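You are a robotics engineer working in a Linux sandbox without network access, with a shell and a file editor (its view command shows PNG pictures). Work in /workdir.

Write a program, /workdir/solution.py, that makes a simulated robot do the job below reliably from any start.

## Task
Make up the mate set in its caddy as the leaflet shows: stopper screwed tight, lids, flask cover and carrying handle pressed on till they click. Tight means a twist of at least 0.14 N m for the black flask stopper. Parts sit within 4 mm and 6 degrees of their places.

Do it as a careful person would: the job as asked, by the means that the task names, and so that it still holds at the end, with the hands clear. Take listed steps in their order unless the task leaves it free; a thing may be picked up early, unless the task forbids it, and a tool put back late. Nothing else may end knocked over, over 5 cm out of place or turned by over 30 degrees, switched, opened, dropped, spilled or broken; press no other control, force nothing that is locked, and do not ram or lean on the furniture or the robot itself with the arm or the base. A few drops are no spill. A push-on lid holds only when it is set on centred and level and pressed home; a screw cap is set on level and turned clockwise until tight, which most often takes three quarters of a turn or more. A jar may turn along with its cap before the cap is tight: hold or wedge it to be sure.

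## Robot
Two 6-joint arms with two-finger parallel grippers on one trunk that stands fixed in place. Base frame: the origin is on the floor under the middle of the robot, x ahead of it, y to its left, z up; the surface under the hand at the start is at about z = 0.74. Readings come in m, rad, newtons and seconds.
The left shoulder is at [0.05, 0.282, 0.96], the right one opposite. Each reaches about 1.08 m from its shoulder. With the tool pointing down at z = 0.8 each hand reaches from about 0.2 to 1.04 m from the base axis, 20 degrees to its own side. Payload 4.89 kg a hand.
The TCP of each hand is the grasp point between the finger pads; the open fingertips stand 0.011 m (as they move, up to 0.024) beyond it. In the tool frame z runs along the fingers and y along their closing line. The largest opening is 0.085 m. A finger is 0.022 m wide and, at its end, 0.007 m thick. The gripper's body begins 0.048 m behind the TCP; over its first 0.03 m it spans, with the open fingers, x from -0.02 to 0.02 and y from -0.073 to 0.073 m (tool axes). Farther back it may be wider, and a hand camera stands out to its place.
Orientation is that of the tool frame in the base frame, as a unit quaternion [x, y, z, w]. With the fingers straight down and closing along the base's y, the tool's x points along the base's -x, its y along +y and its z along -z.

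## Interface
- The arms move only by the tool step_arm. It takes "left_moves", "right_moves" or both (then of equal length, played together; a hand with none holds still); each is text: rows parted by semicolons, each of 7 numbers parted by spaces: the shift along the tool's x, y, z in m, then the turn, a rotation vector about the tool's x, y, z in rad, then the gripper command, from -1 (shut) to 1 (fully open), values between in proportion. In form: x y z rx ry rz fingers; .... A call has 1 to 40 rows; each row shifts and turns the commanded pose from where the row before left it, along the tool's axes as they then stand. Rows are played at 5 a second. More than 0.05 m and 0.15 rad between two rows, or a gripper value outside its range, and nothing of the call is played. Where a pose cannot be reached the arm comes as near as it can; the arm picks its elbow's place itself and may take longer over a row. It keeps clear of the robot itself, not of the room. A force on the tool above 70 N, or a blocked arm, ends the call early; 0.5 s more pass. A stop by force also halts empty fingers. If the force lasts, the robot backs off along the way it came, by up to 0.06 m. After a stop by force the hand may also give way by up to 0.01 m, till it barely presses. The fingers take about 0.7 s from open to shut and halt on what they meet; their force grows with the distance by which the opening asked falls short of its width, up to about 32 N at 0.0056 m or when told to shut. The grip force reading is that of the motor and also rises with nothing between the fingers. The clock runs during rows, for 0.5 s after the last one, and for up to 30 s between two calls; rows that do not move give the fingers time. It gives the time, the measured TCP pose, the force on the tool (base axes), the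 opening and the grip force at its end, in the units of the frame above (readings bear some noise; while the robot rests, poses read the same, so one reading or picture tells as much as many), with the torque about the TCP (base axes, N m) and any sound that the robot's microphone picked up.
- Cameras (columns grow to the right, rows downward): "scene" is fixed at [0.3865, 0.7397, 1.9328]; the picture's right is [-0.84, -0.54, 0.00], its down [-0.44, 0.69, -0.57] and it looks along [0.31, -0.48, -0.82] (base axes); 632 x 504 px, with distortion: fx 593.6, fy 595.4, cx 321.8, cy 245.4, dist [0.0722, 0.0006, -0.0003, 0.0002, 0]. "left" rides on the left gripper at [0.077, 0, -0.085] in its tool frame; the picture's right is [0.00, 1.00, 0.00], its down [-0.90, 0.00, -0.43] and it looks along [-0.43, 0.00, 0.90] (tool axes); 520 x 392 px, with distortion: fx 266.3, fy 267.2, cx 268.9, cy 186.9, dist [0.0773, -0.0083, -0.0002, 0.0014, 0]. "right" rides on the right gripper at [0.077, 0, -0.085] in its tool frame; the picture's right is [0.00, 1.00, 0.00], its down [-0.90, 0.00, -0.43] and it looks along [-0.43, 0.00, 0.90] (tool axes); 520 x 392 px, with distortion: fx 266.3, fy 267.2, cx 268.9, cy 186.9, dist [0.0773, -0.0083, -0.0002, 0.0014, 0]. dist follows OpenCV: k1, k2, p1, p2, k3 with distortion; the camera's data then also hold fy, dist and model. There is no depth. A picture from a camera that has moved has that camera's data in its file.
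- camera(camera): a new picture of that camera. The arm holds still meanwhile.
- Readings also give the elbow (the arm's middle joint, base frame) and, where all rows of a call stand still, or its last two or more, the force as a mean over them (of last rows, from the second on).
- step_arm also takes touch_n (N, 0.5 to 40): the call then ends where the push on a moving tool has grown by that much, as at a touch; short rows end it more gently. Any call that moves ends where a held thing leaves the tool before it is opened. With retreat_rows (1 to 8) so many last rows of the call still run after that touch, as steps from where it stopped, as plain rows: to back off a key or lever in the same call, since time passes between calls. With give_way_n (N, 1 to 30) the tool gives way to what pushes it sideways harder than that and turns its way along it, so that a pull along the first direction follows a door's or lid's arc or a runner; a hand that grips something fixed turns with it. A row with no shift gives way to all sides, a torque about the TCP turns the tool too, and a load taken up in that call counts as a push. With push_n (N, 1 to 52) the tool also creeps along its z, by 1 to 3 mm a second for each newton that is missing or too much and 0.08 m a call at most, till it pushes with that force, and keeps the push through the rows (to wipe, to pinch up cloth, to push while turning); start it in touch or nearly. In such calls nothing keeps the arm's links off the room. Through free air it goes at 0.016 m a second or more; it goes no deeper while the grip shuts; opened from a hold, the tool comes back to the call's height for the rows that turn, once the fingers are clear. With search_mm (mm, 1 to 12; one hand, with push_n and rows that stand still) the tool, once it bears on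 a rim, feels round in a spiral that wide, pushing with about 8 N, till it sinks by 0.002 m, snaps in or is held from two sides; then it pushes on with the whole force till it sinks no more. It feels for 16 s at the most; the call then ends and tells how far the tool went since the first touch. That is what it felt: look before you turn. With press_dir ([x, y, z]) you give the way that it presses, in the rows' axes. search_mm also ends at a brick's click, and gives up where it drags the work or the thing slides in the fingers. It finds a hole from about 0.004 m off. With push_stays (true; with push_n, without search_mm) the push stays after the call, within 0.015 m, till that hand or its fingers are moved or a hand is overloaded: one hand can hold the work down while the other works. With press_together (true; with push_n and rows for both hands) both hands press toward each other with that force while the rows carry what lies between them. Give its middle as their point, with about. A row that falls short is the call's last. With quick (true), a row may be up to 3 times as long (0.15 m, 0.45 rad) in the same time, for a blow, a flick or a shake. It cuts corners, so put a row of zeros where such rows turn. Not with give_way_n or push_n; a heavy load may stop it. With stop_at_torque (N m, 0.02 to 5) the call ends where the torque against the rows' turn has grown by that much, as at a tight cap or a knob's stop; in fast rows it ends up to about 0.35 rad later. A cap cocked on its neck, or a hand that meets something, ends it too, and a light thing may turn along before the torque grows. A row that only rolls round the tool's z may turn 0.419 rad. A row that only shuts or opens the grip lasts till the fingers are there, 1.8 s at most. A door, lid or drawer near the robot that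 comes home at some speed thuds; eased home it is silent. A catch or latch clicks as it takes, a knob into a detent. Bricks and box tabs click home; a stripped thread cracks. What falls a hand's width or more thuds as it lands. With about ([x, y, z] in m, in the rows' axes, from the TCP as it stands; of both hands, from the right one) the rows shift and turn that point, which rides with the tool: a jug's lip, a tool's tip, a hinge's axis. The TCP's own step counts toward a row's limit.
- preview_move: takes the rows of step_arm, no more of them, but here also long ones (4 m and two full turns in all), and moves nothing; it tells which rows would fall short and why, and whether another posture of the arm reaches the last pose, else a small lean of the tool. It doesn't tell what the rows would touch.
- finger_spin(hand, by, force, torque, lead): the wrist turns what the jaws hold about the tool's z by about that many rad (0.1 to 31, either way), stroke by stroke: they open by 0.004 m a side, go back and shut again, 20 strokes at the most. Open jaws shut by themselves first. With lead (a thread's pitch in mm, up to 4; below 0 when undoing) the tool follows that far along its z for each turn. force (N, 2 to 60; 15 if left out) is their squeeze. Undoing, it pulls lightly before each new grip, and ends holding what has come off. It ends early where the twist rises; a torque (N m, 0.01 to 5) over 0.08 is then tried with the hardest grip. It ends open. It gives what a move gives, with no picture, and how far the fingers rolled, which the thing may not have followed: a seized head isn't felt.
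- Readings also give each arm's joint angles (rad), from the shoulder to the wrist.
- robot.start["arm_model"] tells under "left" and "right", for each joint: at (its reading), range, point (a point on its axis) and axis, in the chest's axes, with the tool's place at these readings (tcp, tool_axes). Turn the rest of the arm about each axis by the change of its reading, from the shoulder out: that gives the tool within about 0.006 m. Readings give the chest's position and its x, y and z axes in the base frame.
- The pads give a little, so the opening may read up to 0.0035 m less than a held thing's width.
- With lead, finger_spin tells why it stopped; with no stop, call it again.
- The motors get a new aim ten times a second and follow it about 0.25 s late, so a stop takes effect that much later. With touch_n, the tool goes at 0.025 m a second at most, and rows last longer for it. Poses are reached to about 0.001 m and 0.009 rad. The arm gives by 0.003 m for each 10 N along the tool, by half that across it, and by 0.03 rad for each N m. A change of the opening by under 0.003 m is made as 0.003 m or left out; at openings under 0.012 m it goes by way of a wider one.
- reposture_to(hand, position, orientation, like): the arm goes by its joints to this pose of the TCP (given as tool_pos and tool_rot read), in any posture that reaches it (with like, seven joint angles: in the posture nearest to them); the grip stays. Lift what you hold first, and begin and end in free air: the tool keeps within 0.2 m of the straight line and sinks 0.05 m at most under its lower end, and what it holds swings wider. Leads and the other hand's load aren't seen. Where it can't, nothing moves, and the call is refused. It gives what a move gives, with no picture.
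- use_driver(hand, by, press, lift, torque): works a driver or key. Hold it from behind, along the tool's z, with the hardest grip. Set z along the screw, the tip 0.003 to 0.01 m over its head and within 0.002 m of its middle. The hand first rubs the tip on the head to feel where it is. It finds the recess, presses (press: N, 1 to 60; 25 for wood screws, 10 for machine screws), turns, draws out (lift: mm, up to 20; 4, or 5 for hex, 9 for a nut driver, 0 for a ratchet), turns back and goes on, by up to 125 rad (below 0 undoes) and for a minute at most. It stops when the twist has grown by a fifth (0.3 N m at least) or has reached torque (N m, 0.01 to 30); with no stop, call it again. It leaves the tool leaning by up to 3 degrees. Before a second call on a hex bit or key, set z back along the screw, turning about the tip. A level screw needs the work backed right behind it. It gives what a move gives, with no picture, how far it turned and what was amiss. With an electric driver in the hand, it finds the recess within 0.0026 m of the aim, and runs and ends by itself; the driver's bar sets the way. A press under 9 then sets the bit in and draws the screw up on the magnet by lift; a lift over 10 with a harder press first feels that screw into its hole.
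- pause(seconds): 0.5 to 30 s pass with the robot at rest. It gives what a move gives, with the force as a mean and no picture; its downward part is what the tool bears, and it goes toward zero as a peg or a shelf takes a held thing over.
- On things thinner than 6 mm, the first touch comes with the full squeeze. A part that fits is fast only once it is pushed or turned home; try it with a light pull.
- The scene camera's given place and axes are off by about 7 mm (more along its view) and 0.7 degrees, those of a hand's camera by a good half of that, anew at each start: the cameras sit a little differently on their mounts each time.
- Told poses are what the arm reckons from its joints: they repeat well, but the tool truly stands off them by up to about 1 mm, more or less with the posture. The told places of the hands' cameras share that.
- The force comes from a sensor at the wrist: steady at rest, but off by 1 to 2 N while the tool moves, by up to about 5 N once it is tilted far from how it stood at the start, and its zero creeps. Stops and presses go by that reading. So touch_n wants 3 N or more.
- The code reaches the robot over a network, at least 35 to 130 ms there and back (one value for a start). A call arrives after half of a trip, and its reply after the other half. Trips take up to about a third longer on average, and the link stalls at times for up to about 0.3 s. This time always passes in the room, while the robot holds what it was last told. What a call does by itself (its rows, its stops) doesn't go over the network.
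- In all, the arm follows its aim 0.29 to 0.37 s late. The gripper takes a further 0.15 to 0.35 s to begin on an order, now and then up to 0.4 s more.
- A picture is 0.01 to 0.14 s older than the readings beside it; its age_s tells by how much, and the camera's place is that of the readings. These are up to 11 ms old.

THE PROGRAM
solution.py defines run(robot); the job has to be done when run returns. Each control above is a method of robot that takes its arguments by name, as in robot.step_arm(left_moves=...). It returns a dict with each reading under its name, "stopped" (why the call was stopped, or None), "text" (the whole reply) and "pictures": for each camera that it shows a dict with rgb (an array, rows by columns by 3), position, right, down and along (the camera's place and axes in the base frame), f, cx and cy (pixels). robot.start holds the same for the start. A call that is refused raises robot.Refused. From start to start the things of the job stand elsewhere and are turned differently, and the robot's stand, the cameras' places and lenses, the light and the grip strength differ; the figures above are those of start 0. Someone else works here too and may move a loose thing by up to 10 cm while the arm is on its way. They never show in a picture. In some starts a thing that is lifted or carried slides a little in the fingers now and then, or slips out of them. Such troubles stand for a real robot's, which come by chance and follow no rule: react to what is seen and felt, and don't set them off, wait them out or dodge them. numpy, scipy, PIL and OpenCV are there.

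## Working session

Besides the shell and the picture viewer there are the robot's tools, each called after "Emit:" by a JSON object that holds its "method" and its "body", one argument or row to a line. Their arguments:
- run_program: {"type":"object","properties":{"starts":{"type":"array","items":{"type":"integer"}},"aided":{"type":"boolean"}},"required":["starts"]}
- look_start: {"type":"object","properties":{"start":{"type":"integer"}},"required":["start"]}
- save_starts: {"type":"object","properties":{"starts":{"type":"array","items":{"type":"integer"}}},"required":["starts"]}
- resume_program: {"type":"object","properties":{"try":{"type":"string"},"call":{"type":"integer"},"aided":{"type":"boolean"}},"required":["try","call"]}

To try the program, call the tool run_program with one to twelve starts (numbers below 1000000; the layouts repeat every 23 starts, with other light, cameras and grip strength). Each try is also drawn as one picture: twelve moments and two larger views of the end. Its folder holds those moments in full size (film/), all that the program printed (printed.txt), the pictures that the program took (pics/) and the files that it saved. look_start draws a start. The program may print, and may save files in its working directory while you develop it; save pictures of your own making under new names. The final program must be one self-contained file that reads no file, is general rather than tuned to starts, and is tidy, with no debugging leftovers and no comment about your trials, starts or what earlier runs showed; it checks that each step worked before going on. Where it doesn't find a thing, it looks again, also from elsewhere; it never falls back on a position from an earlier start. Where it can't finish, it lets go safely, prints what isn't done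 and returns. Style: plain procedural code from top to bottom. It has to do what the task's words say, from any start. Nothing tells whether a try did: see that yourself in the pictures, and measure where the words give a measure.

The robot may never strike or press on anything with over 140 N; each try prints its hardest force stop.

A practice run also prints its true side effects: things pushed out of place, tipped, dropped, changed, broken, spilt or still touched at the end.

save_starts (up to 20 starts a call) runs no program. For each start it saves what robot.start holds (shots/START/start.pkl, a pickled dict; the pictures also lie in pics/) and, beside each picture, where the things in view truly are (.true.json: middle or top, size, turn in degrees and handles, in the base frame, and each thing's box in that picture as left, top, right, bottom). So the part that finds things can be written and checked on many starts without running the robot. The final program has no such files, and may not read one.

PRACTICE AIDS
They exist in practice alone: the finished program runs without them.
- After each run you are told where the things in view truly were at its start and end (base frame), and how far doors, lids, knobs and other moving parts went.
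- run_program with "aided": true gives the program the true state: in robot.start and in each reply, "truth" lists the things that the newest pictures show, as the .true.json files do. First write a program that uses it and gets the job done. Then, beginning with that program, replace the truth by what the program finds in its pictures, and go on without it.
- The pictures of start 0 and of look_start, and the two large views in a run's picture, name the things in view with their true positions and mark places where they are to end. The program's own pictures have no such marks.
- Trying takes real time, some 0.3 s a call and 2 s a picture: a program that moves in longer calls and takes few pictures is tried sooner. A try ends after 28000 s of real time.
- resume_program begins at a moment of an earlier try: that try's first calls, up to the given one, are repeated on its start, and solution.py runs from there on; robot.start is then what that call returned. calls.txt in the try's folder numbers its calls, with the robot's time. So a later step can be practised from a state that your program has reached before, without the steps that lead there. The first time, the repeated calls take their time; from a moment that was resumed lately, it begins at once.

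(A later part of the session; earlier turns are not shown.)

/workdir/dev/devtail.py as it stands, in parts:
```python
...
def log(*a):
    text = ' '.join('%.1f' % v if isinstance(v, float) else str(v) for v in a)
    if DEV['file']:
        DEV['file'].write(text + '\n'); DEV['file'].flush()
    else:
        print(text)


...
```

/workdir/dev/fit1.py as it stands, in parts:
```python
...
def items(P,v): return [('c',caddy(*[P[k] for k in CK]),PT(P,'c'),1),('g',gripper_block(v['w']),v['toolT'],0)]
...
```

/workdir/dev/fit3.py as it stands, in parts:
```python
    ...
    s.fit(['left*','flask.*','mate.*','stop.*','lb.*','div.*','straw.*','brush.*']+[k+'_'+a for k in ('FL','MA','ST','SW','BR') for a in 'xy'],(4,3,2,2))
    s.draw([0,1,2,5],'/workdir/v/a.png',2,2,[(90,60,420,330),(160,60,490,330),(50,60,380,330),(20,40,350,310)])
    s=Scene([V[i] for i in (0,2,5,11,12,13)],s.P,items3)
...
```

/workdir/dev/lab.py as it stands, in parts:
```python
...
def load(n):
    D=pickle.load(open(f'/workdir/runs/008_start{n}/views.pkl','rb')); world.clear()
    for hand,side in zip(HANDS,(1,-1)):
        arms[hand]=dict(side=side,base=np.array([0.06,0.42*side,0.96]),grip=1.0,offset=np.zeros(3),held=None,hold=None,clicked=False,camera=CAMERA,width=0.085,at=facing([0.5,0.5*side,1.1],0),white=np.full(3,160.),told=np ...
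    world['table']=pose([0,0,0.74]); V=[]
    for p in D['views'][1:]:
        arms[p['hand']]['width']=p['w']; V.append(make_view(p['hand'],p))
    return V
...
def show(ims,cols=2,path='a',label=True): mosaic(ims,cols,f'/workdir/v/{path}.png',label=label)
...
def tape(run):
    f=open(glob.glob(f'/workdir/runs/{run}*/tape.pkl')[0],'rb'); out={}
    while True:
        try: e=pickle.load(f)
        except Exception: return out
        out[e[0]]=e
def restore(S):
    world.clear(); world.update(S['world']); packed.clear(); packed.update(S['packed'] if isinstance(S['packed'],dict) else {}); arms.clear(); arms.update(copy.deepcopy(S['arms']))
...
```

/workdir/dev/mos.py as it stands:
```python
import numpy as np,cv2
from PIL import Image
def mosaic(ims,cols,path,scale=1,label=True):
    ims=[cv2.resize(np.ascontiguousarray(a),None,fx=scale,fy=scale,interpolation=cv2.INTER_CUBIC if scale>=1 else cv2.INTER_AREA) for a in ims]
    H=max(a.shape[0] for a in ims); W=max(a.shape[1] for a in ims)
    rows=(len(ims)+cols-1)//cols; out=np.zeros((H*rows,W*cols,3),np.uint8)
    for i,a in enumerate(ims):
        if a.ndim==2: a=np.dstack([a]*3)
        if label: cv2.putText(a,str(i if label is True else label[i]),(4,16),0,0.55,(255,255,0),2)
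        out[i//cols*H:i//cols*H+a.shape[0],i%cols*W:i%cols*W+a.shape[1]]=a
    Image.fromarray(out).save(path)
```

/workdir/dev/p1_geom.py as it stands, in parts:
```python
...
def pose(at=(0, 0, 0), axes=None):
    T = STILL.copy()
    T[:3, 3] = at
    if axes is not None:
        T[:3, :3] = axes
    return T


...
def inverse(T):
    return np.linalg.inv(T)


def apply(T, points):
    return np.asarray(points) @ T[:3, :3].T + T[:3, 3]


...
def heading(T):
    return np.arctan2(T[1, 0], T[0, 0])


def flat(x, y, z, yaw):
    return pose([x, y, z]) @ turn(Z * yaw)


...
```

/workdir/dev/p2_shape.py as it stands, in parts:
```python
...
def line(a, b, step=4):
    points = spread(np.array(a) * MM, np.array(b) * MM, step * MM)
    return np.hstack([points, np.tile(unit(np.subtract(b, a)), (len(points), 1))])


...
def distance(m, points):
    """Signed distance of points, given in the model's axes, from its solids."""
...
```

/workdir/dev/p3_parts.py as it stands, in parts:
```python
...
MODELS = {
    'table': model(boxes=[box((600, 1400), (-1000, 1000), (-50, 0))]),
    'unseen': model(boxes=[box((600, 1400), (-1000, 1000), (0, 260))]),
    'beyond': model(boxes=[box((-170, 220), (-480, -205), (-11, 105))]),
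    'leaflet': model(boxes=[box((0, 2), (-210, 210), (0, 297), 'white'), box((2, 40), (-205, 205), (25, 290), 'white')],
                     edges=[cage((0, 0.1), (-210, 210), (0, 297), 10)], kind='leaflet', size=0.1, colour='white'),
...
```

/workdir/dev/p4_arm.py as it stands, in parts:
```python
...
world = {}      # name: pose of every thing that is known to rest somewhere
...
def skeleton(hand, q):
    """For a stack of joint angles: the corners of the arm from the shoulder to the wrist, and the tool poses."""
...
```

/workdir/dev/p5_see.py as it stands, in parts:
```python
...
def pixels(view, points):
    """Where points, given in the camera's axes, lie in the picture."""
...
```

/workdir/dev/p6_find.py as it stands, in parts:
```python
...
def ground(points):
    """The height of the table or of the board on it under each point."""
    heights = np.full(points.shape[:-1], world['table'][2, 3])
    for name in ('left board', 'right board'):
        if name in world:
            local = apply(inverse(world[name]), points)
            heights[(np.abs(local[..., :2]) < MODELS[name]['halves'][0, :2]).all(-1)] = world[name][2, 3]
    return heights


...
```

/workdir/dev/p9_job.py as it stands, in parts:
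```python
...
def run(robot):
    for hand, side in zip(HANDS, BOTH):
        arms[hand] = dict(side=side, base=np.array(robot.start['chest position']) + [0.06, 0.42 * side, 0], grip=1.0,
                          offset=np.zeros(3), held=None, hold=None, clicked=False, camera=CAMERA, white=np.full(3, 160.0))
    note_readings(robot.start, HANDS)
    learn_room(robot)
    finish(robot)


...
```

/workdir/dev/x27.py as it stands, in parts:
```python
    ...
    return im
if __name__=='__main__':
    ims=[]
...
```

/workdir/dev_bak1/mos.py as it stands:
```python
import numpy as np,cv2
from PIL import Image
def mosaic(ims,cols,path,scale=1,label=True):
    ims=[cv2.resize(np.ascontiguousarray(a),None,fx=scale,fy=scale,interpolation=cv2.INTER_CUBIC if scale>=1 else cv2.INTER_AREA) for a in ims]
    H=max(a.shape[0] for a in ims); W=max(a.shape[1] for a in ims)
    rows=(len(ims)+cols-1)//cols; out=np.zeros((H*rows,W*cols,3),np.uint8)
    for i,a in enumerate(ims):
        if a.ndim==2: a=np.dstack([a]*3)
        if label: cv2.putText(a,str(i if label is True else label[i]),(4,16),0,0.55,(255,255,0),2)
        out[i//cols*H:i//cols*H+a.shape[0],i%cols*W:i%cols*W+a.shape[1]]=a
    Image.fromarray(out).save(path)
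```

```bash
cd /workdir/runs; cat > /workdir/dev/tr.sh <<'EOF'
# tr.sh run : troubles of every start
for d in /workdir/runs/$1_start*; do echo "--- $(basename $d)"; grep -n "====\|TROUBLE\|Error" $d/log.txt | awk '/====/{h=$0; next} {if(h!=p){split(h,a,"==== "); print "  [" a[2] "]"; p=h}; print "     " $0}' | cut -c1-150 | head -${2:-14}; done
EOF
bash /workdir/dev/tr.sh 019 16
```

```text
--- 019_start23
  [stopper call 204 t 448]
     297:TROUBLE the fingers did not get hold of the flask
  [stopper call 264 t 584]
     377:TROUBLE the fingers did not get hold of the flask
  [stopper call 301 t 670]
     459:TROUBLE the fingers did not get hold of the flask
  [stopper call 338 t 755]
     541:TROUBLE the fingers did not get hold of the flask
  [stopper call 373 t 850]
     621:TROUBLE the fingers did not get hold of the flask
  [stopper call 408 t 944]
     701:TROUBLE the fingers did not get hold of the flask
  [stopper call 445 t 1029]
     783:TROUBLE the fingers did not get hold of the flask
--- 019_start30
  [red tin call 136 t 297]
     188:TROUBLE the red tin slipped out of the fingers
  [red tin call 176 t 399]
     256:TROUBLE the red tin slipped out of the fingers
  [red tin call 222 t 505]
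     311:TROUBLE the red tin is not where it should be
  [red tin call 253 t 573]
     366:TROUBLE the red tin is not to be seen
  [red tin call 281 t 651]
     420:TROUBLE the red tin is not to be seen
  [red tin call 309 t 728]
     474:TROUBLE the red tin is not to be seen
  [red tin call 339 t 797]
     529:TROUBLE the red tin is not to be seen
--- 019_start51
  [pourer 1 call 270 t 592]
     328:TROUBLE the pourer 1 is not where it should be
  [straw call 446 t 977]
     604:TROUBLE the straw does not go in
  [straw call 500 t 1069]
     685:TROUBLE the straw does not go in
  [straw call 546 t 1146]
     781:TROUBLE the straw does not go in
  [straw call 608 t 1246]
     859:TROUBLE the straw does not go in
  [straw call 654 t 1330]
     921:TROUBLE the fingers did not get hold of the straw
  [straw call 698 t 1431]
     979:TROUBLE the straw is not where it should be
  [handle call 772 t 1583]
     1109:TROUBLE the caddy is not where it should be
--- 019_start71
  [divider 2 call 65 t 166]
     95:TROUBLE the divider 2 slipped out of the fingers
  [green tin call 144 t 332]
     211:TROUBLE the right hand did not arrive: stopped in row 33 (right hand): the arm was blocked (forearm on something outside); the commanded pose
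  [green tin call 180 t 449]
     292:TROUBLE the right hand did not arrive: stopped in row 33 (right hand): the arm was blocked (forearm on something outside); the commanded pose
  [green tin call 217 t 553]
     375:TROUBLE the right hand did not arrive: stopped in row 33 (right hand): the arm was blocked (forearm on something outside); the commanded pose
  [mate call 357 t 901]
     639:TROUBLE the fingers did not get hold of the mate
  [brush call 677 t 1571]
     1238:TROUBLE the brush does not sit in its place
  [handle call 724 t 1679]
     1340:TROUBLE the caddy is not where it should be
  [handle call 760 t 1770]
     1403:TROUBLE the caddy is not where it should be
--- 019_start75
  [caddy call 28 t 72]
     39:TROUBLE the caddy is not where it should be
  [stopper call 245 t 564]
     342:TROUBLE the fingers did not get hold of the stopper
  [stopper call 288 t 680]
     409:TROUBLE the fingers did not get hold of the stopper
  [stopper call 334 t 793]
     477:TROUBLE the fingers did not get hold of the stopper
  [stopper call 380 t 911]
     544:TROUBLE the fingers did not get hold of the stopper
  [stopper call 424 t 1037]
     610:TROUBLE the fingers did not get hold of the stopper
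  [stopper call 468 t 1160]
     677:TROUBLE the fingers did not get hold of the stopper
  [stopper call 514 t 1272]
     745:TROUBLE the fingers did not get hold of the stopper
--- 019_start79
  [red tin call 142 t 305]
     200:TROUBLE the right hand did not arrive: stopped in row 33 (right hand): the arm was blocked (forearm on something outside); the commanded pose
  [red tin call 175 t 389]
     259:TROUBLE the right hand did not arrive: stopped in row 38 (right hand): the arm was blocked (forearm on something outside); the commanded pose
  [brush call 531 t 1177]
     936:TROUBLE the brush does not sit in its place
--- 019_start80
  [green tin call 105 t 239]
     169:TROUBLE the fingers did not get hold of the green tin
  [green tin call 164 t 387]
     233:TROUBLE the fingers did not get hold of the green tin
--- 019_start89
  [divider 2 call 65 t 163]
     95:TROUBLE the divider 2 slipped out of the fingers
  [red tin call 165 t 366]
     250:TROUBLE the red tin slipped out of the fingers
  [red tin call 211 t 478]
     305:TROUBLE the right hand did not arrive: stopped in row 26 (right hand): the arm was blocked (forearm on something outside); the commanded pose
  [red tin call 243 t 557]
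     378:TROUBLE the red tin is not where it should be
  [red tin call 274 t 625]
     451:TROUBLE the red tin is not where it should be
  [red tin call 303 t 705]
     522:TROUBLE the red tin is not where it should be
  [red tin call 332 t 783]
     593:TROUBLE the red tin is not where it should be
  [red tin call 363 t 854]
     666:TROUBLE the red tin is not where it should be
```

```bash
cd /workdir/runs; echo "## 23"; sed -n 268,297p 019_start23/log.txt | cut -c1-250; echo "## 71"; sed -n 178,211p 019_start71/log.txt | cut -c1-250; echo "## 79"; sed -n 185,200p 019_start79/log.txt | cut -c1-250; echo "## 89"; sed -n 232,250p 019_start89/log.txt | cut -c1-250; sed -n 293,305p 019_start89/log.txt | cut -c1-250
```

```text
## 23
  near stopper [ 0.1 -0.5 -0. ] [ 0. -0.  0.] n71 e69 w65 c89
#216 t478 step l {'touch_n': 6} F [0.  0.8 0.9] M [-12.  -2.  -1.] w64.5 
#217 pic left
  near stopper [ 0.  -0.  -0.1] [0. 0. 0.] n149 e66 w65 c88
width 39.5 40.0
grip off [ 0.5  0.1 -0.1 -4.9 -0.1  0.2]
#220 pic left
  load stopper [ 0.1 -0.1  0.3] [-0.   1.5  0. ] n62 e64 w58 c73
     held est-true [ 0.6 -1.5 -0.3] T2/0
#222 pic left
  load stopper [-0.1  0.   0.2] [-0.  0.  0.] n63 e66 w62 c69
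     held est-true [-0.4 -1.3 -0.3] T0/1
  near caddy [-0.1  0.  -0.1] [ 0. -0.  0.] n301 e73 w71 c75
  near flask [ 0.2 -0.3  0. ] [0.  0.1 0.1] n133 e76 w74 c66
#225 pic left
  load stopper [ 0.3 -0.  -0.3] [-0.   0.3  0. ] n63 e59 w58 c63
     held est-true [-0.3 -1.3  0.1] T0/2
     host flask est-true [-0.2 -1.2 -0.1] T0/0
#227 t495 step l {'touch_n': 5} F [0.3 0.5 1.3] M [-9.  0.  0.] w39.5 stop 7: touch
touch (0, 0) 0.8 [ 0.2 -0.3  0.8 -0.8  0.5  0. ]
#230 pic left
  near caddy [-0.3  0.1 -0. ] [ 0. -0. -0.] n352 e73 w69 c86
  near stopper [ 2.1 -0.7 -0. ] [-0.  0. -0.] n70 e51 w43 c90
screw left [740.5 -63.1 848. ] [ 85.4 -49.1 -17.1] 15
#233 pic left
  near flask [ 2.  -1.5 -0.2] [-0.  0. -0.] n78 e76 w52 c86
#235 t510 step l {'touch_n': 6} F [4.3 5.5 2.2] M [   4.   45. -107.] w75.2 the left forearm leant on something, up to 75 N | hardest press of base, trunk or arm so far: 74 N | stops so far: 1 | stop 3: the arm was blocked (forearm on something outsi
#236 t511 step l {} F [4.2 5.4 2.1] M [   5.   43. -105.] w75.2 hardest press of base, trunk or arm so far: 74 N | stops so far: 1
#237 t513 step l {} F [4.1 5.6 2.3] M [   4.   43. -107.] w75.2 hardest press of base, trunk or arm so far: 74 N | stops so far: 1
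TROUBLE the fingers did not get hold of the flask
## 71
#127 pic left
  near divider 3 [ 0.6  0.  -0.1] [ 0. -0. -0.] n65 e80 w73 c89
#129 t309 step l {'touch_n': 6} F [ 0.5 -0.2  0.3] M [3. 9. 2.] w85.3 
#130 pic left
  near divider 3 [ 0.3 -0.  -0.2] [ 0. -0.  0.] n134 e79 w67 c94
width 68.7 68.6
grip off [ 0.4 -0.1  0.1 -3.  -0.5 -1.4]
#133 pic left
  load divider 3 [-0.3 -0.1 -0.2] [ 0.  -1.1 -0. ] n77 e78 w72 c91
     held est-true [1.8 1.4 0.3] T1/0
#135 pic left
  load divider 3 [-0. -0. -0.] [ 0.   0.1 -0. ] n77 e72 w61 c79
     held est-true [1.  0.2 0.3] T0/1
  near caddy [0.4 0.4 0.1] [-0. -0.  0.] n205 e75 w70 c80
#138 pic left
  load divider 3 [ 0.  -0.  -0.1] [-0.   0.1  0. ] n77 e68 w60 c81
     held est-true [ 0.6 -0.2  0.2] T0/1
     host caddy est-true [1.  1.1 0.1] T0/0
#140 t327 step l {'touch_n': 5} F [ 0.3 -0.3  0.6] M [2. 4. 1.] w68.7 stop 17: touch
touch (0, 0) 0.2 [-0.   0.1  0.2 -0.6  0.5  2.7]
#141 t329 step l {'push_n': 14} F [-3.3 -0.2 14.4] M [8. 7. 2.] w68.7 
pressed 14 -0.2
#144 pic left
  near caddy [-0.1  0.6  0.5] [-0.1 -0.   0.1] n252 e83 w81 c79
  near divider 3 [ 0.4  0.2 -0. ] [-0.  0.  0.] n65 e63 w52 c89
  TRUTH caddy divider [68.   0.5 41. ] T 0 ftz [0.748, 0.814] est-true [0.7 0.9 0.5]
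==== green tin call 144 t 332
#148 pic right
#150 pic right
  inspect green tin [ 0.6  0.2 -0. ] [ 2.3  0.1 -0.7] n204 e56 w54 c97
     rest green tin [1036.3 -203.2  767.6] est-true [ 0.3 -0.2 -1.4] T90/90
plan handle right pitch 90 lean 90/5 roll -90/-108 open 44/44 room 12.0/3.0 to [1008.5  155.4  749.9]
#152 t374 step r {} F [ 0.6 -1.1 -1.3] M [20.  8.  9.] w43.5 the right forearm leant on something, up to 72 N | hardest press of base, trunk or arm so far: 71 N | stops so far: 1 | stop 33: the arm was blocked (forearm on something outside)
TROUBLE the right hand did not arrive: stopped in row 33 (right hand): the arm was blocked (forearm on something outside); the commanded pose is now the measured one
## 79
#149 pic right
  inspect red tin [-0.5 -0.9 -0. ] [ 0.  -0.  -0.1] n324 e58 w59 c93
     rest red tin [ 945.6 -181.   767.6] est-true [ 0.6 -0.  -1.4] T90/90
plan red tin right pitch 70 lean 27/70 roll 117/147 open 79/79 room 6.3/5.2 to [ 835. -155.  740.]
#152 pic right
  near red tin [-0.1 -1.8  0.2] [ 0.  -0.  -0.3] n147 e69 w62 c72
#154 t335 step r {'touch_n': 6} F [-0.1  1.1  0.7] M [-14.   5.  -1.] w79.2 
#155 pic right
  near red tin [-0.2  1.   1.3] [ 0.1 -0.  -0. ] n295 e72 w66 c67
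width 56.8 55.2
grip off [-0.5  0.9  1.7 -0.6 -4.4 -6.1]
#158 pic right
  load red tin [ 0.5 -0.1  0.7] [ 0.  -0.3  0.1] n145 e81 w78 c46
     held est-true [ 0.9 -0.4  1.3] T90/90
#159 t347 step r {} F [-2.6  1.2  0.7] M [-27.  -2. -43.] w56.8 the right forearm leant on something, up to 57 N | hardest press of base, trunk or arm so far: 48 N | stops so far: 1 | stop 33: the arm was blocked (forearm on something outside)
TROUBLE the right hand did not arrive: stopped in row 33 (right hand): the arm was blocked (forearm on something outside); the commanded pose is now the measured one
## 89
==== red tin call 165 t 366
#168 pic right
#170 pic right
#172 pic right
  inspect red tin [ 0.4  0.3 -0.3] [-1.2  0.1 -4.1] n382 e77 w72 c94
     rest red tin [1010.  -161.7  784.5] est-true [-1.  -0.7  0.5] T18/18
plan red tin right pitch 45 lean 28/45 roll -156/-68 open 79/79 room 2.7/4.6 to [737.1  48.4 748.9]
#175 pic right
  near red tin [-0.3  0.5  0.2] [ 0.1 -0.5 -0.2] n124 e75 w68 c51
#177 t394 step r {'touch_n': 6} F [-1.5  1.1  1.7] M [-10. -12.  -4.] w79.2 
#178 pic right
  near red tin [ 0.1 -0.1  0.3] [ 0.1 -0.   0.3] n223 e79 w76 c51
width 56.4 55.2
grip off [-0.2  0.1  0.7 -5.   0.8 -2.2]
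#181 pic right
  load red tin [ 0.4  0.1 -0.1] [ 0.  -0.2  0. ] n96 e90 w87 c50
     held est-true [-1.1  0.2  1.6] T18/18
#182 t400 step r {} F [-1.7  1.2  1.6] M [-10. -15.  -4.] w45.1 stop 4: the held thing left the tool
TROUBLE the red tin slipped out of the fingers
  flask [1067.8  360.   767.6] y177 T90 n364 e52 w50 c94
  mate [744.9 327.3 791.3] y-2 T0 n347 e80 w78 c85
  green tin [717.5 114.3 785.9] y-73 T0 n361 e72 w66 c52
  red tin [1112.8 -189.7  767.5] y118 T90 n221 e64 w57 c96
  green lid [657.5 -98.6 764.3] y112 T12 n225 e70 w68 c97
  red lid [ 723.9 -198.   769.2] y107 T0 n214 e66 w62 c94
  stopper [990.  520.  754.5] y-110 T0 n148 e73 w68 c72
  pourer 1 [ 812.9 -258.3  764.2] y-0 T0 n219 e92 w90 c95
  pourer 2 [ 910.8 -240.7  764.2] y-5 T0 n225 e88 w87 c93
  cover [722.8 505.8 771.7] y-100 T1 n184 e69 w63 c75
==== red tin call 211 t 478
#213 t492 step r {} F [-0.6  0.8  1.9] M [-9.  7. -8.] w84.8 the right forearm leant on something, up to 24 N | stops so far: 1 | stop 26: the arm was blocked (forearm on something outside)
TROUBLE the right hand did not arrive: stopped in row 26 (right hand): the arm was blocked (forearm on something outside); the commanded pose is now the measured one
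```

```bash
cd /workdir/dev; export OMP_NUM_THREADS=1 OPENBLAS_NUM_THREADS=1; cat > x28.py <<'EOF'
# blocked-arm events: distances of the arm's axis to things
exec(open('/workdir/dev/lab.py').read())
for run in sys.argv[1:]:
  for d in sorted(glob.glob(f'/workdir/runs/{run}*')):
    try: tp=tape(d.split('/')[-1])
    except Exception: continue
    S=None
    for k,(n,what,kw,r,st) in tp.items():
        S=st or S
        if 'leant' in str(r.get('text')) or 'blocked' in str(r.get('stopped')):
            restore(S); h='left' if 'left_moves' in kw else 'right'
            q=np.array(r[h+'_joint angles'])[[0,1,3,4,5,6]]; C,P=skeleton(h,q[None]); C=C[0]
            out=[]
            for nm,(a,b) in dict(fore=(2,3),w1=(3,5),w2=(5,6)).items():
                seg=C[a]+np.linspace(0,1,41)[:,None]*(C[b]-C[a])
                g={t:distance(MODELS[t],apply(inverse(T),seg)) for t,T in world.items()}
                t=min(g,key=lambda t:g[t].min()); out.append('%s %s %.0f @%.2f'%(nm,t,g[t].min()*1000,g[t].argmin()/40))
            print(d[-11:],k,h,q*100,'end',C[3]*1000,'elbow',C[2]*1000,'told',np.array(r[h+'_elbow'])*1000,'|',' | '.join(out),'|',[l for l in r['text'].split('\n') if 'leant' in l][:1])
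EOF
python x28.py 019 018 016 015 014 | cut -c1-330
```

```text
019_start23 235 left [ 43.5 110.7 157.3 407.4 148.5  -1.7] end [563.2 186.3 798.9] elbow [ 404.9  259.9 1149.9] told [ 401.9  254.1 1149.8] | fore table 69 @1.00 | w1 table 69 @0.00 | w2 table 103 @0.00 | ['the left forearm leant on something, up to 75 N']
019_start23 270 left [ 43.1 110.7 158.  408.8 147.8  -1. ] end [561.9 189.4 797.7] elbow [ 405.5  261.3 1149.9] told [ 402.1  255.2 1149.9] | fore table 69 @1.00 | w1 table 69 @0.00 | w2 table 103 @0.00 | ['the left forearm leant on something, up to 78 N']
019_start23 307 left [ 43.1 110.7 157.4 407.7 148.   -1.9] end [563.8 188.5 798.8] elbow [ 405.5  261.3 1149.9] told [ 402.   254.8 1150. ] | fore table 69 @1.00 | w1 table 69 @0.00 | w2 table 102 @0.00 | ['the left forearm leant on something, up to 81 N']
019_start23 344 left [ 43.3 110.7 157.6 408.1 148.2  -1.9] end [562.7 187.8 798.4] elbow [ 405.2  260.6 1149.9] told [ 402.1  254.  1150.1] | fore table 69 @1.00 | w1 table 69 @0.00 | w2 table 103 @0.00 | ['the left forearm leant on something, up to 77 N']
019_start23 379 left [ 43.1 110.7 157.8 408.4 147.1  -0.9] end [562.6 189.1 798.1] elbow [ 405.5  261.3 1149.9] told [ 402.   255.2 1151.1] | fore table 69 @1.00 | w1 table 69 @0.00 | w2 table 103 @0.00 | ['the left forearm leant on something, up to 77 N']
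019_start23 414 left [ 43.3 110.7 157.4 407.9 148.2  -1. ] end [563.4 187.5 798.8] elbow [ 405.2  260.6 1149.9] told [ 402.1  254.  1149.9] | fore table 69 @1.00 | w1 table 69 @0.00 | w2 table 103 @0.00 | ['the left forearm leant on something, up to 76 N']
019_start23 451 left [ 43.3 110.7 158.  408.8 148.5  -1.6] end [561.5 188.4 797.7] elbow [ 405.2  260.6 1149.9] told [ 402.1  254.2 1150. ] | fore table 69 @1.00 | w1 table 69 @0.00 | w2 table 104 @0.00 | ['the left forearm leant on something, up to 75 N']
019_start71 152 right [ -36.1   97.7   36.8    6.6   77.5 -126.7] end [ 747.  -679.4 1285.7] elbow [ 389.5 -544.4 1197.9] told [ 391.9 -538.  1198. ] | fore beyond 391 @0.42 | w1 handle 411 @1.00 | w2 handle 327 @1.00 | ['the right forearm leant on something, up to 72 N']
019_start71 187 right [ -36.1   97.2   37.9    7.2   77.3 -126.4] end [ 746.3 -679.1 1285.1] elbow [ 388.4 -544.  1199.7] told [ 391.  -537.1 1199.9] | fore beyond 392 @0.42 | w1 handle 410 @1.00 | w2 handle 326 @1.00 | ['the right forearm leant on something, up to 65 N']
019_start71 224 right [ -37.4  101.6   28.6    6.1   81.9 -123. ] end [ 748.1 -690.1 1288.1] elbow [ 396.3 -552.  1184. ] told [ 399.  -545.  1184.1] | fore beyond 383 @0.38 | w1 handle 418 @1.00 | w2 beyond 338 @1.00 | ['the right forearm leant on something, up to 21 N']
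019_start71 225 left [-48.3 -14.8 181.3 166.2 157.1 -48.3] end [ 350.1  572.1 1343.6] elbow [   4.5  390.9 1380.5] told [   8.  385. 1380.] | fore mate 649 @1.00 | w1 mate 595 @1.00 | w2 mate 563 @1.00 | ['the right forearm leant on something, up to 6 N']
019_start71 226 right [ -37.4  101.6   28.6    5.9   81.9 -123. ] end [ 748.1 -690.1 1288.1] elbow [ 396.3 -552.  1184. ] told [ 399.  -545.  1184.1] | fore beyond 383 @0.38 | w1 handle 418 @1.00 | w2 beyond 338 @1.00 | ['the right forearm leant on something, up to 6 N']
019_start71 227 right [-48.5 -14.8 182.  167.2 157.3 -48.3] end [ 349.6 -572.6 1340.8] elbow [   4.6 -390.8 1380.5] told [   7.  -384.  1379.9] | fore handle 550 @1.00 | w1 handle 482 @1.00 | w2 handle 448 @1.00 | ['the right forearm leant on something, up to 17 N']
019_start75 159 right [-11.  128.5  44.3 197.  136.3 273. ] end [ 849.9 -507.4 1018.5] elbow [ 465.1 -464.9 1079.9] told [ 465.9 -458.1 1079.9] | fore handle 68 @1.00 | w1 handle 56 @0.30 | w2 handle 106 @0.00 | ['the right forearm leant on something, up to 16 N']
019_start75 161 right [-10.8 128.8  44.5 197.2 136.8 273.1] end [ 850.1 -505.8 1015.4] elbow [ 465.5 -464.1 1078.7] told [ 466.  -457.  1078.8] | fore handle 64 @1.00 | w1 handle 53 @0.30 | w2 handle 105 @0.00 | ['the right forearm leant on something, up to 23 N']
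019_start79 159 right [-10.6  79.4 160.  332.5  58.8 257.3] end [ 626.5 -480.5  970.5] elbow [ 361.5 -452.3 1257.9] told [ 361.8 -445.1 1258. ] | fore handle 61 @1.00 | w1 handle 59 @0.12 | w2 handle 127 @0.30 | ['the right forearm leant on something, up to 57 N']
019_start79 160 left [-48.3 -14.8 181.7 166.7 157.3 -48.3] end [ 350.1  571.9 1341.9] elbow [   4.6  390.7 1380.4] told [   8.   385.1 1380.2] | fore table 652 @1.00 | w1 stopper 631 @1.00 | w2 table 610 @1.00 | ['the right forearm leant on something, up to 10 N']
019_start79 161 right [-10.6  79.4 160.  332.5  59.  257.3] end [ 626.5 -480.5  970.5] elbow [ 361.5 -452.3 1257.9] told [ 361.8 -445.1 1258. ] | fore handle 61 @1.00 | w1 handle 59 @0.12 | w2 handle 127 @0.30 | ['the right forearm leant on something, up to 9 N']
019_start79 162 right [-10.6  71.2 159.  323.1  59.  257.4] end [ 626.4 -480.5 1020. ] elbow [ 336.2 -449.6 1281.7] told [ 337.  -441.9 1281.9] | fore handle 92 @1.00 | w1 handle 89 @0.15 | w2 handle 143 @0.00 | ['the right forearm leant on something, up to 9 N']
019_start79 177 right [-10.5  82.  160.2 333.7  59.3 256.2] end [ 626.1 -479.8  955.1] elbow [ 369.1 -452.8 1249.9] told [ 370. -446. 1250.] | fore handle 56 @1.00 | w1 handle 55 @0.10 | w2 handle 124 @0.47 | ['the right forearm leant on something, up to 66 N']
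019_start79 200 right [-10.8 108.4 153.9 354.5  58.6 256.7] end [ 626.7 -481.6  818.4] elbow [ 433.5 -460.7 1158.8] told [ 434.  -452.9 1159.1] | fore handle 55 @1.00 | w1 handle 53 @0.10 | w2 table 58 @0.00 | ['the right forearm leant on something, up to 81 N']
019_start89 213 right [ 11.5 111.7  76.4 258.3 164.1   9.1] end [ 810.3 -333.2 1026.7] elbow [ 439.5 -376.1 1146.3] told [ 438.2 -368.9 1147. ] | fore handle 61 @1.00 | w1 handle 58 @0.15 | w2 handle 120 @0.00 | ['the right forearm leant on something, up to 24 N']
019_start89 214 left [-48.3 -15.2 181.9 166.7 156.9 -48.3] end [ 348.6  571.4 1342.4] elbow [   3.   390.2 1380.1] told [   6.1  384.  1379.9] | fore table 653 @1.00 | w1 mate 617 @1.00 | w2 mate 579 @1.00 | ['the right forearm leant on something, up to 10 N']
019_start89 215 right [ 11.5 107.   72.6 249.6 164.1   9.1] end [ 809.9 -333.3 1076.5] elbow [ 430.3 -377.1 1164.1] told [ 430.1 -370.  1164.1] | fore handle 110 @1.00 | w1 handle 107 @0.20 | w2 handle 147 @0.00 | ['the right forearm leant on something, up to 9 N']
018_start80 67 right [ -0.5 105.9  94.8 264.2 124.1 -42.4] end [ 785.8 -423.8 1002.4] elbow [ 430.5 -422.1 1168. ] told [ 430.9 -415.  1168.2] | fore red tin 244 @1.00 | w1 red tin 209 @1.00 | w2 red tin 209 @0.00 | ['the right forearm leant on something, up to 25 N']
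018_start80 69 right [ -10.6  127.4   46.6  205.8   93.7 -104.5] end [ 848.4 -504.1 1018.2] elbow [ 464.1 -463.2 1084.2] told [ 465.1 -456.2 1084.1] | fore table 278 @1.00 | w1 red tin 210 @1.00 | w2 red tin 210 @0.00 | ['the right forearm leant on something, up to 25 N']
016_start63 509 right [ -4.7  81.7 137.9 219.7 157.4  -4.7] end [ 687.  -449.6 1021.6] elbow [ 369.5 -434.7 1251. ] told [ 370.2 -428.1 1251.1] | fore handle 70 @1.00 | w1 handle 64 @0.23 | w2 handle 110 @1.00 | ['the right forearm leant on something, up to 53 N']
016_start63 510 right [ -4.7  81.7 137.7 219.4 157.4  -4.7] end [ 687.5 -449.6 1022.2] elbow [ 369.5 -434.7 1251. ] told [ 370.2 -428.1 1251.1] | fore handle 71 @1.00 | w1 handle 65 @0.23 | w2 handle 110 @1.00 | ['the right forearm leant on something, up to 54 N']
016_start63 511 right [ -4.7  73.7 134.  206.3 157.4  -4.7] end [ 687.8 -449.6 1084.7] elbow [ 345.3 -433.5 1274.8] told [ 346.  -425.9 1274.8] | fore handle 130 @1.00 | w1 handle 127 @0.23 | w2 handle 152 @1.00 | ['the right forearm leant on something, up to 51 N']
```

```bash
cd /workdir/dev; export OMP_NUM_THREADS=1 OPENBLAS_NUM_THREADS=1; cat > x29.py <<'EOF'
exec(open('/workdir/dev/lab.py').read())
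L=dict(zip(range(23),[23,70,71,49,27,51,75,30,54,55,79,80,35,13,60,84,16,63,18,88,89,44,45]))
def scene(n):
    c=json.load(open(f'/workdir/shots/{n}/pics/000_scene.json')); im=cv2.imread(f'/workdir/shots/{n}/pics/000_scene.png')[:,:,::-1].copy()
    view=dict(focus=np.array([c['f'],c.get('fy',c['f'])]),middle=np.array([c['cx'],c['cy']]),bend=c['dist'])
    C=pose(c['position'],np.column_stack([c['right'],c['down'],c['along']]))
    W=pickle.load(open(f'/tmp/s{L[n]}.pkl','rb'))['world']; a,b=W['left board'],W['right board']
    d=(a-b)[:3,3]; R=flat(*((a+b)[:2,3]/2),0.74,np.arctan2(d[1],d[0])-np.pi/2-0.016)
    return im,view,C,R,a,b
if __name__=='__main__':
    O=[]
    for n in range(23):
        im,view,C,R,a,b=scene(n)
        print(n,R[:2,3]*1000,'%.1f'%np.degrees(heading(R)),apply(inverse(R),[a[:3,3],b[:3,3]])[:,:2].ravel()*1000,np.degrees([heading(a),heading(b)]),'cam',C[:3,3]*1000)
        ys,xs=np.meshgrid(np.arange(1.0,-1.1,-0.003),np.arange(0.75,-0.35,-0.003))
        u=pixels(view,apply(inverse(C)@R,np.stack([xs,ys,0*xs],-1))).astype(np.float32)
        o=cv2.remap(im,u,None,cv2.INTER_LINEAR).astype(float); o[o.sum(2)==0]=np.nan; O.append(o)
    m=np.nan_to_num(np.nanmedian(O,0)).astype(np.uint8); m=cv2.resize(m,None,fx=2,fy=2)
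    for y in np.arange(-1,1.01,0.1): cv2.line(m,(int((1-y)/0.0015),0),(int((1-y)/0.0015),15),(0,0,255),1); cv2.putText(m,'%.1f'%y,(int((1-y)/0.0015)-12,28),0,0.4,(0,0,255))
    for x in np.arange(-0.3,0.71,0.1): cv2.line(m,(0,int((0.75-x)/0.0015)),(15,int((0.75-x)/0.0015)),(0,0,255),1); cv2.putText(m,'%.1f'%x,(18,int((0.75-x)/0.0015)+4),0,0.4,(0,0,255))
    cv2.imwrite('/workdir/v/a.png',m[:,:,::-1])
    show([scene(n)[0] for n in (7,13,14,4,18,10)],3,'b',False)
EOF
python x29.py 2>&1 | grep -v Warn
```

```text
0 [825.   42.8] -0.1 [  -5.   311.6    5.  -311.6] [-0.1 -0.1] cam [ 386.5  739.7 1932.8]
1 [824.9 -56.5] -0.0 [  -5.   312.9    5.  -312.9] [-0.  0.] cam [ 568.6 -563.1 1682.3]
2 [808.7  92.3] -3.1 [  -5.   313.4    5.  -313.4] [-0.   1.4] cam [ 614.3   17.3 1939.4]
3 [818.2 -60.5] 1.3 [  -4.9  309.3    4.9 -309.3] [7.9 0. ] cam [ 715.8  512.1 1652.7]
4 [824.2 140.7] 0.2 [  -5.   311.2    5.  -311.2] [ 0.4 -0.1] cam [ 413.5  846.5 1944.9]
5 [825.2 142.1] -0.1 [  -5.   313.2    5.  -313.2] [-0.2 -0.1] cam [ 459.7 -439.7 1510. ]
6 [825.4 -53.5] -0.1 [  -5.   315.4    5.  -315.4] [-1.1 -0.1] cam [ 507.9 -604.1 1625.6]
7 [873.5  92.5] 0.1 [  -5.   313.2    5.  -313.2] [-3.4 -0.1] cam [ 728.   767.6 1626.6]
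8 [824.8 -52.5] 0.0 [  -5.1  316.6    5.1 -316.6] [-3.4 -0. ] cam [ 730.  -635.2 1635.1]
9 [819.4 -56. ] 1.0 [  -5.   314.5    5.  -314.5] [2.  0.2] cam [ 516.9  529.5 1612. ]
10 [826.5 -57.9] 0.4 [  -5.   313.6    5.  -313.6] [ 0.1 -1.1] cam [ 180.  1042.4 1613. ]
11 [827.1  45.1] 0.5 [  -5.   309.7    5.  -309.7] [ 0.1 -3.8] cam [ 497.6 -338.4 1729.6]
12 [836.6  94.5] -2.2 [  -5.   315.3    5.  -315.3] [ 1.4 -0.1] cam [ 558.1 -524.7 1633.3]
13 [823.6 143.4] -0.1 [  -5.   310.8    5.  -310.8] [0.1 2.6] cam [ 609.9  871.6 1396.2]
14 [819.7  95.3] -1.0 [  -5.   310.7    5.  -310.7] [-0.  -2.2] cam [ 556.   887.  1482.4]
15 [815.6 -54.9] 1.6 [  -5.   314.5    5.  -314.5] [ 1.8 -0.1] cam [ 572.2 -587.9 1652.5]
16 [825.4 -58.2] 0.1 [  -5.   311.8    5.  -311.8] [0.2 0.1] cam [ 152.1  656.4 1664.3]
17 [824.7  -8.3] 0.0 [  -5.   310.2    5.  -310.2] [-0.1 -0. ] cam [ 484.8 -723.3 1376.9]
18 [822.6  46.8] 0.3 [  -5.1  317.     5.1 -317. ] [-3.4 -0.1] cam [ 247.6 1096.2 1867.3]
19 [826.6 -61.8] 0.3 [  -5.   310.4    5.  -310.4] [ 2.2 -0.1] cam [ 727.8  555.9 1656. ]
20 [824.1  92.5] -0.2 [  -5.   312.8    5.  -312.8] [-0.2 -0.2] cam [ 602.5 1184.1 1597.5]
21 [825.5  42.8] 0.1 [  -5.   312.8    5.  -312.8] [0.1 0.2] cam [ 394.2 1186.7 1660.5]
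22 [825.8 141.1] -0.1 [  -5.   311.7    5.  -311.7] [0.8 0.1] cam [ 616.3 -319.9 1721.7]
```

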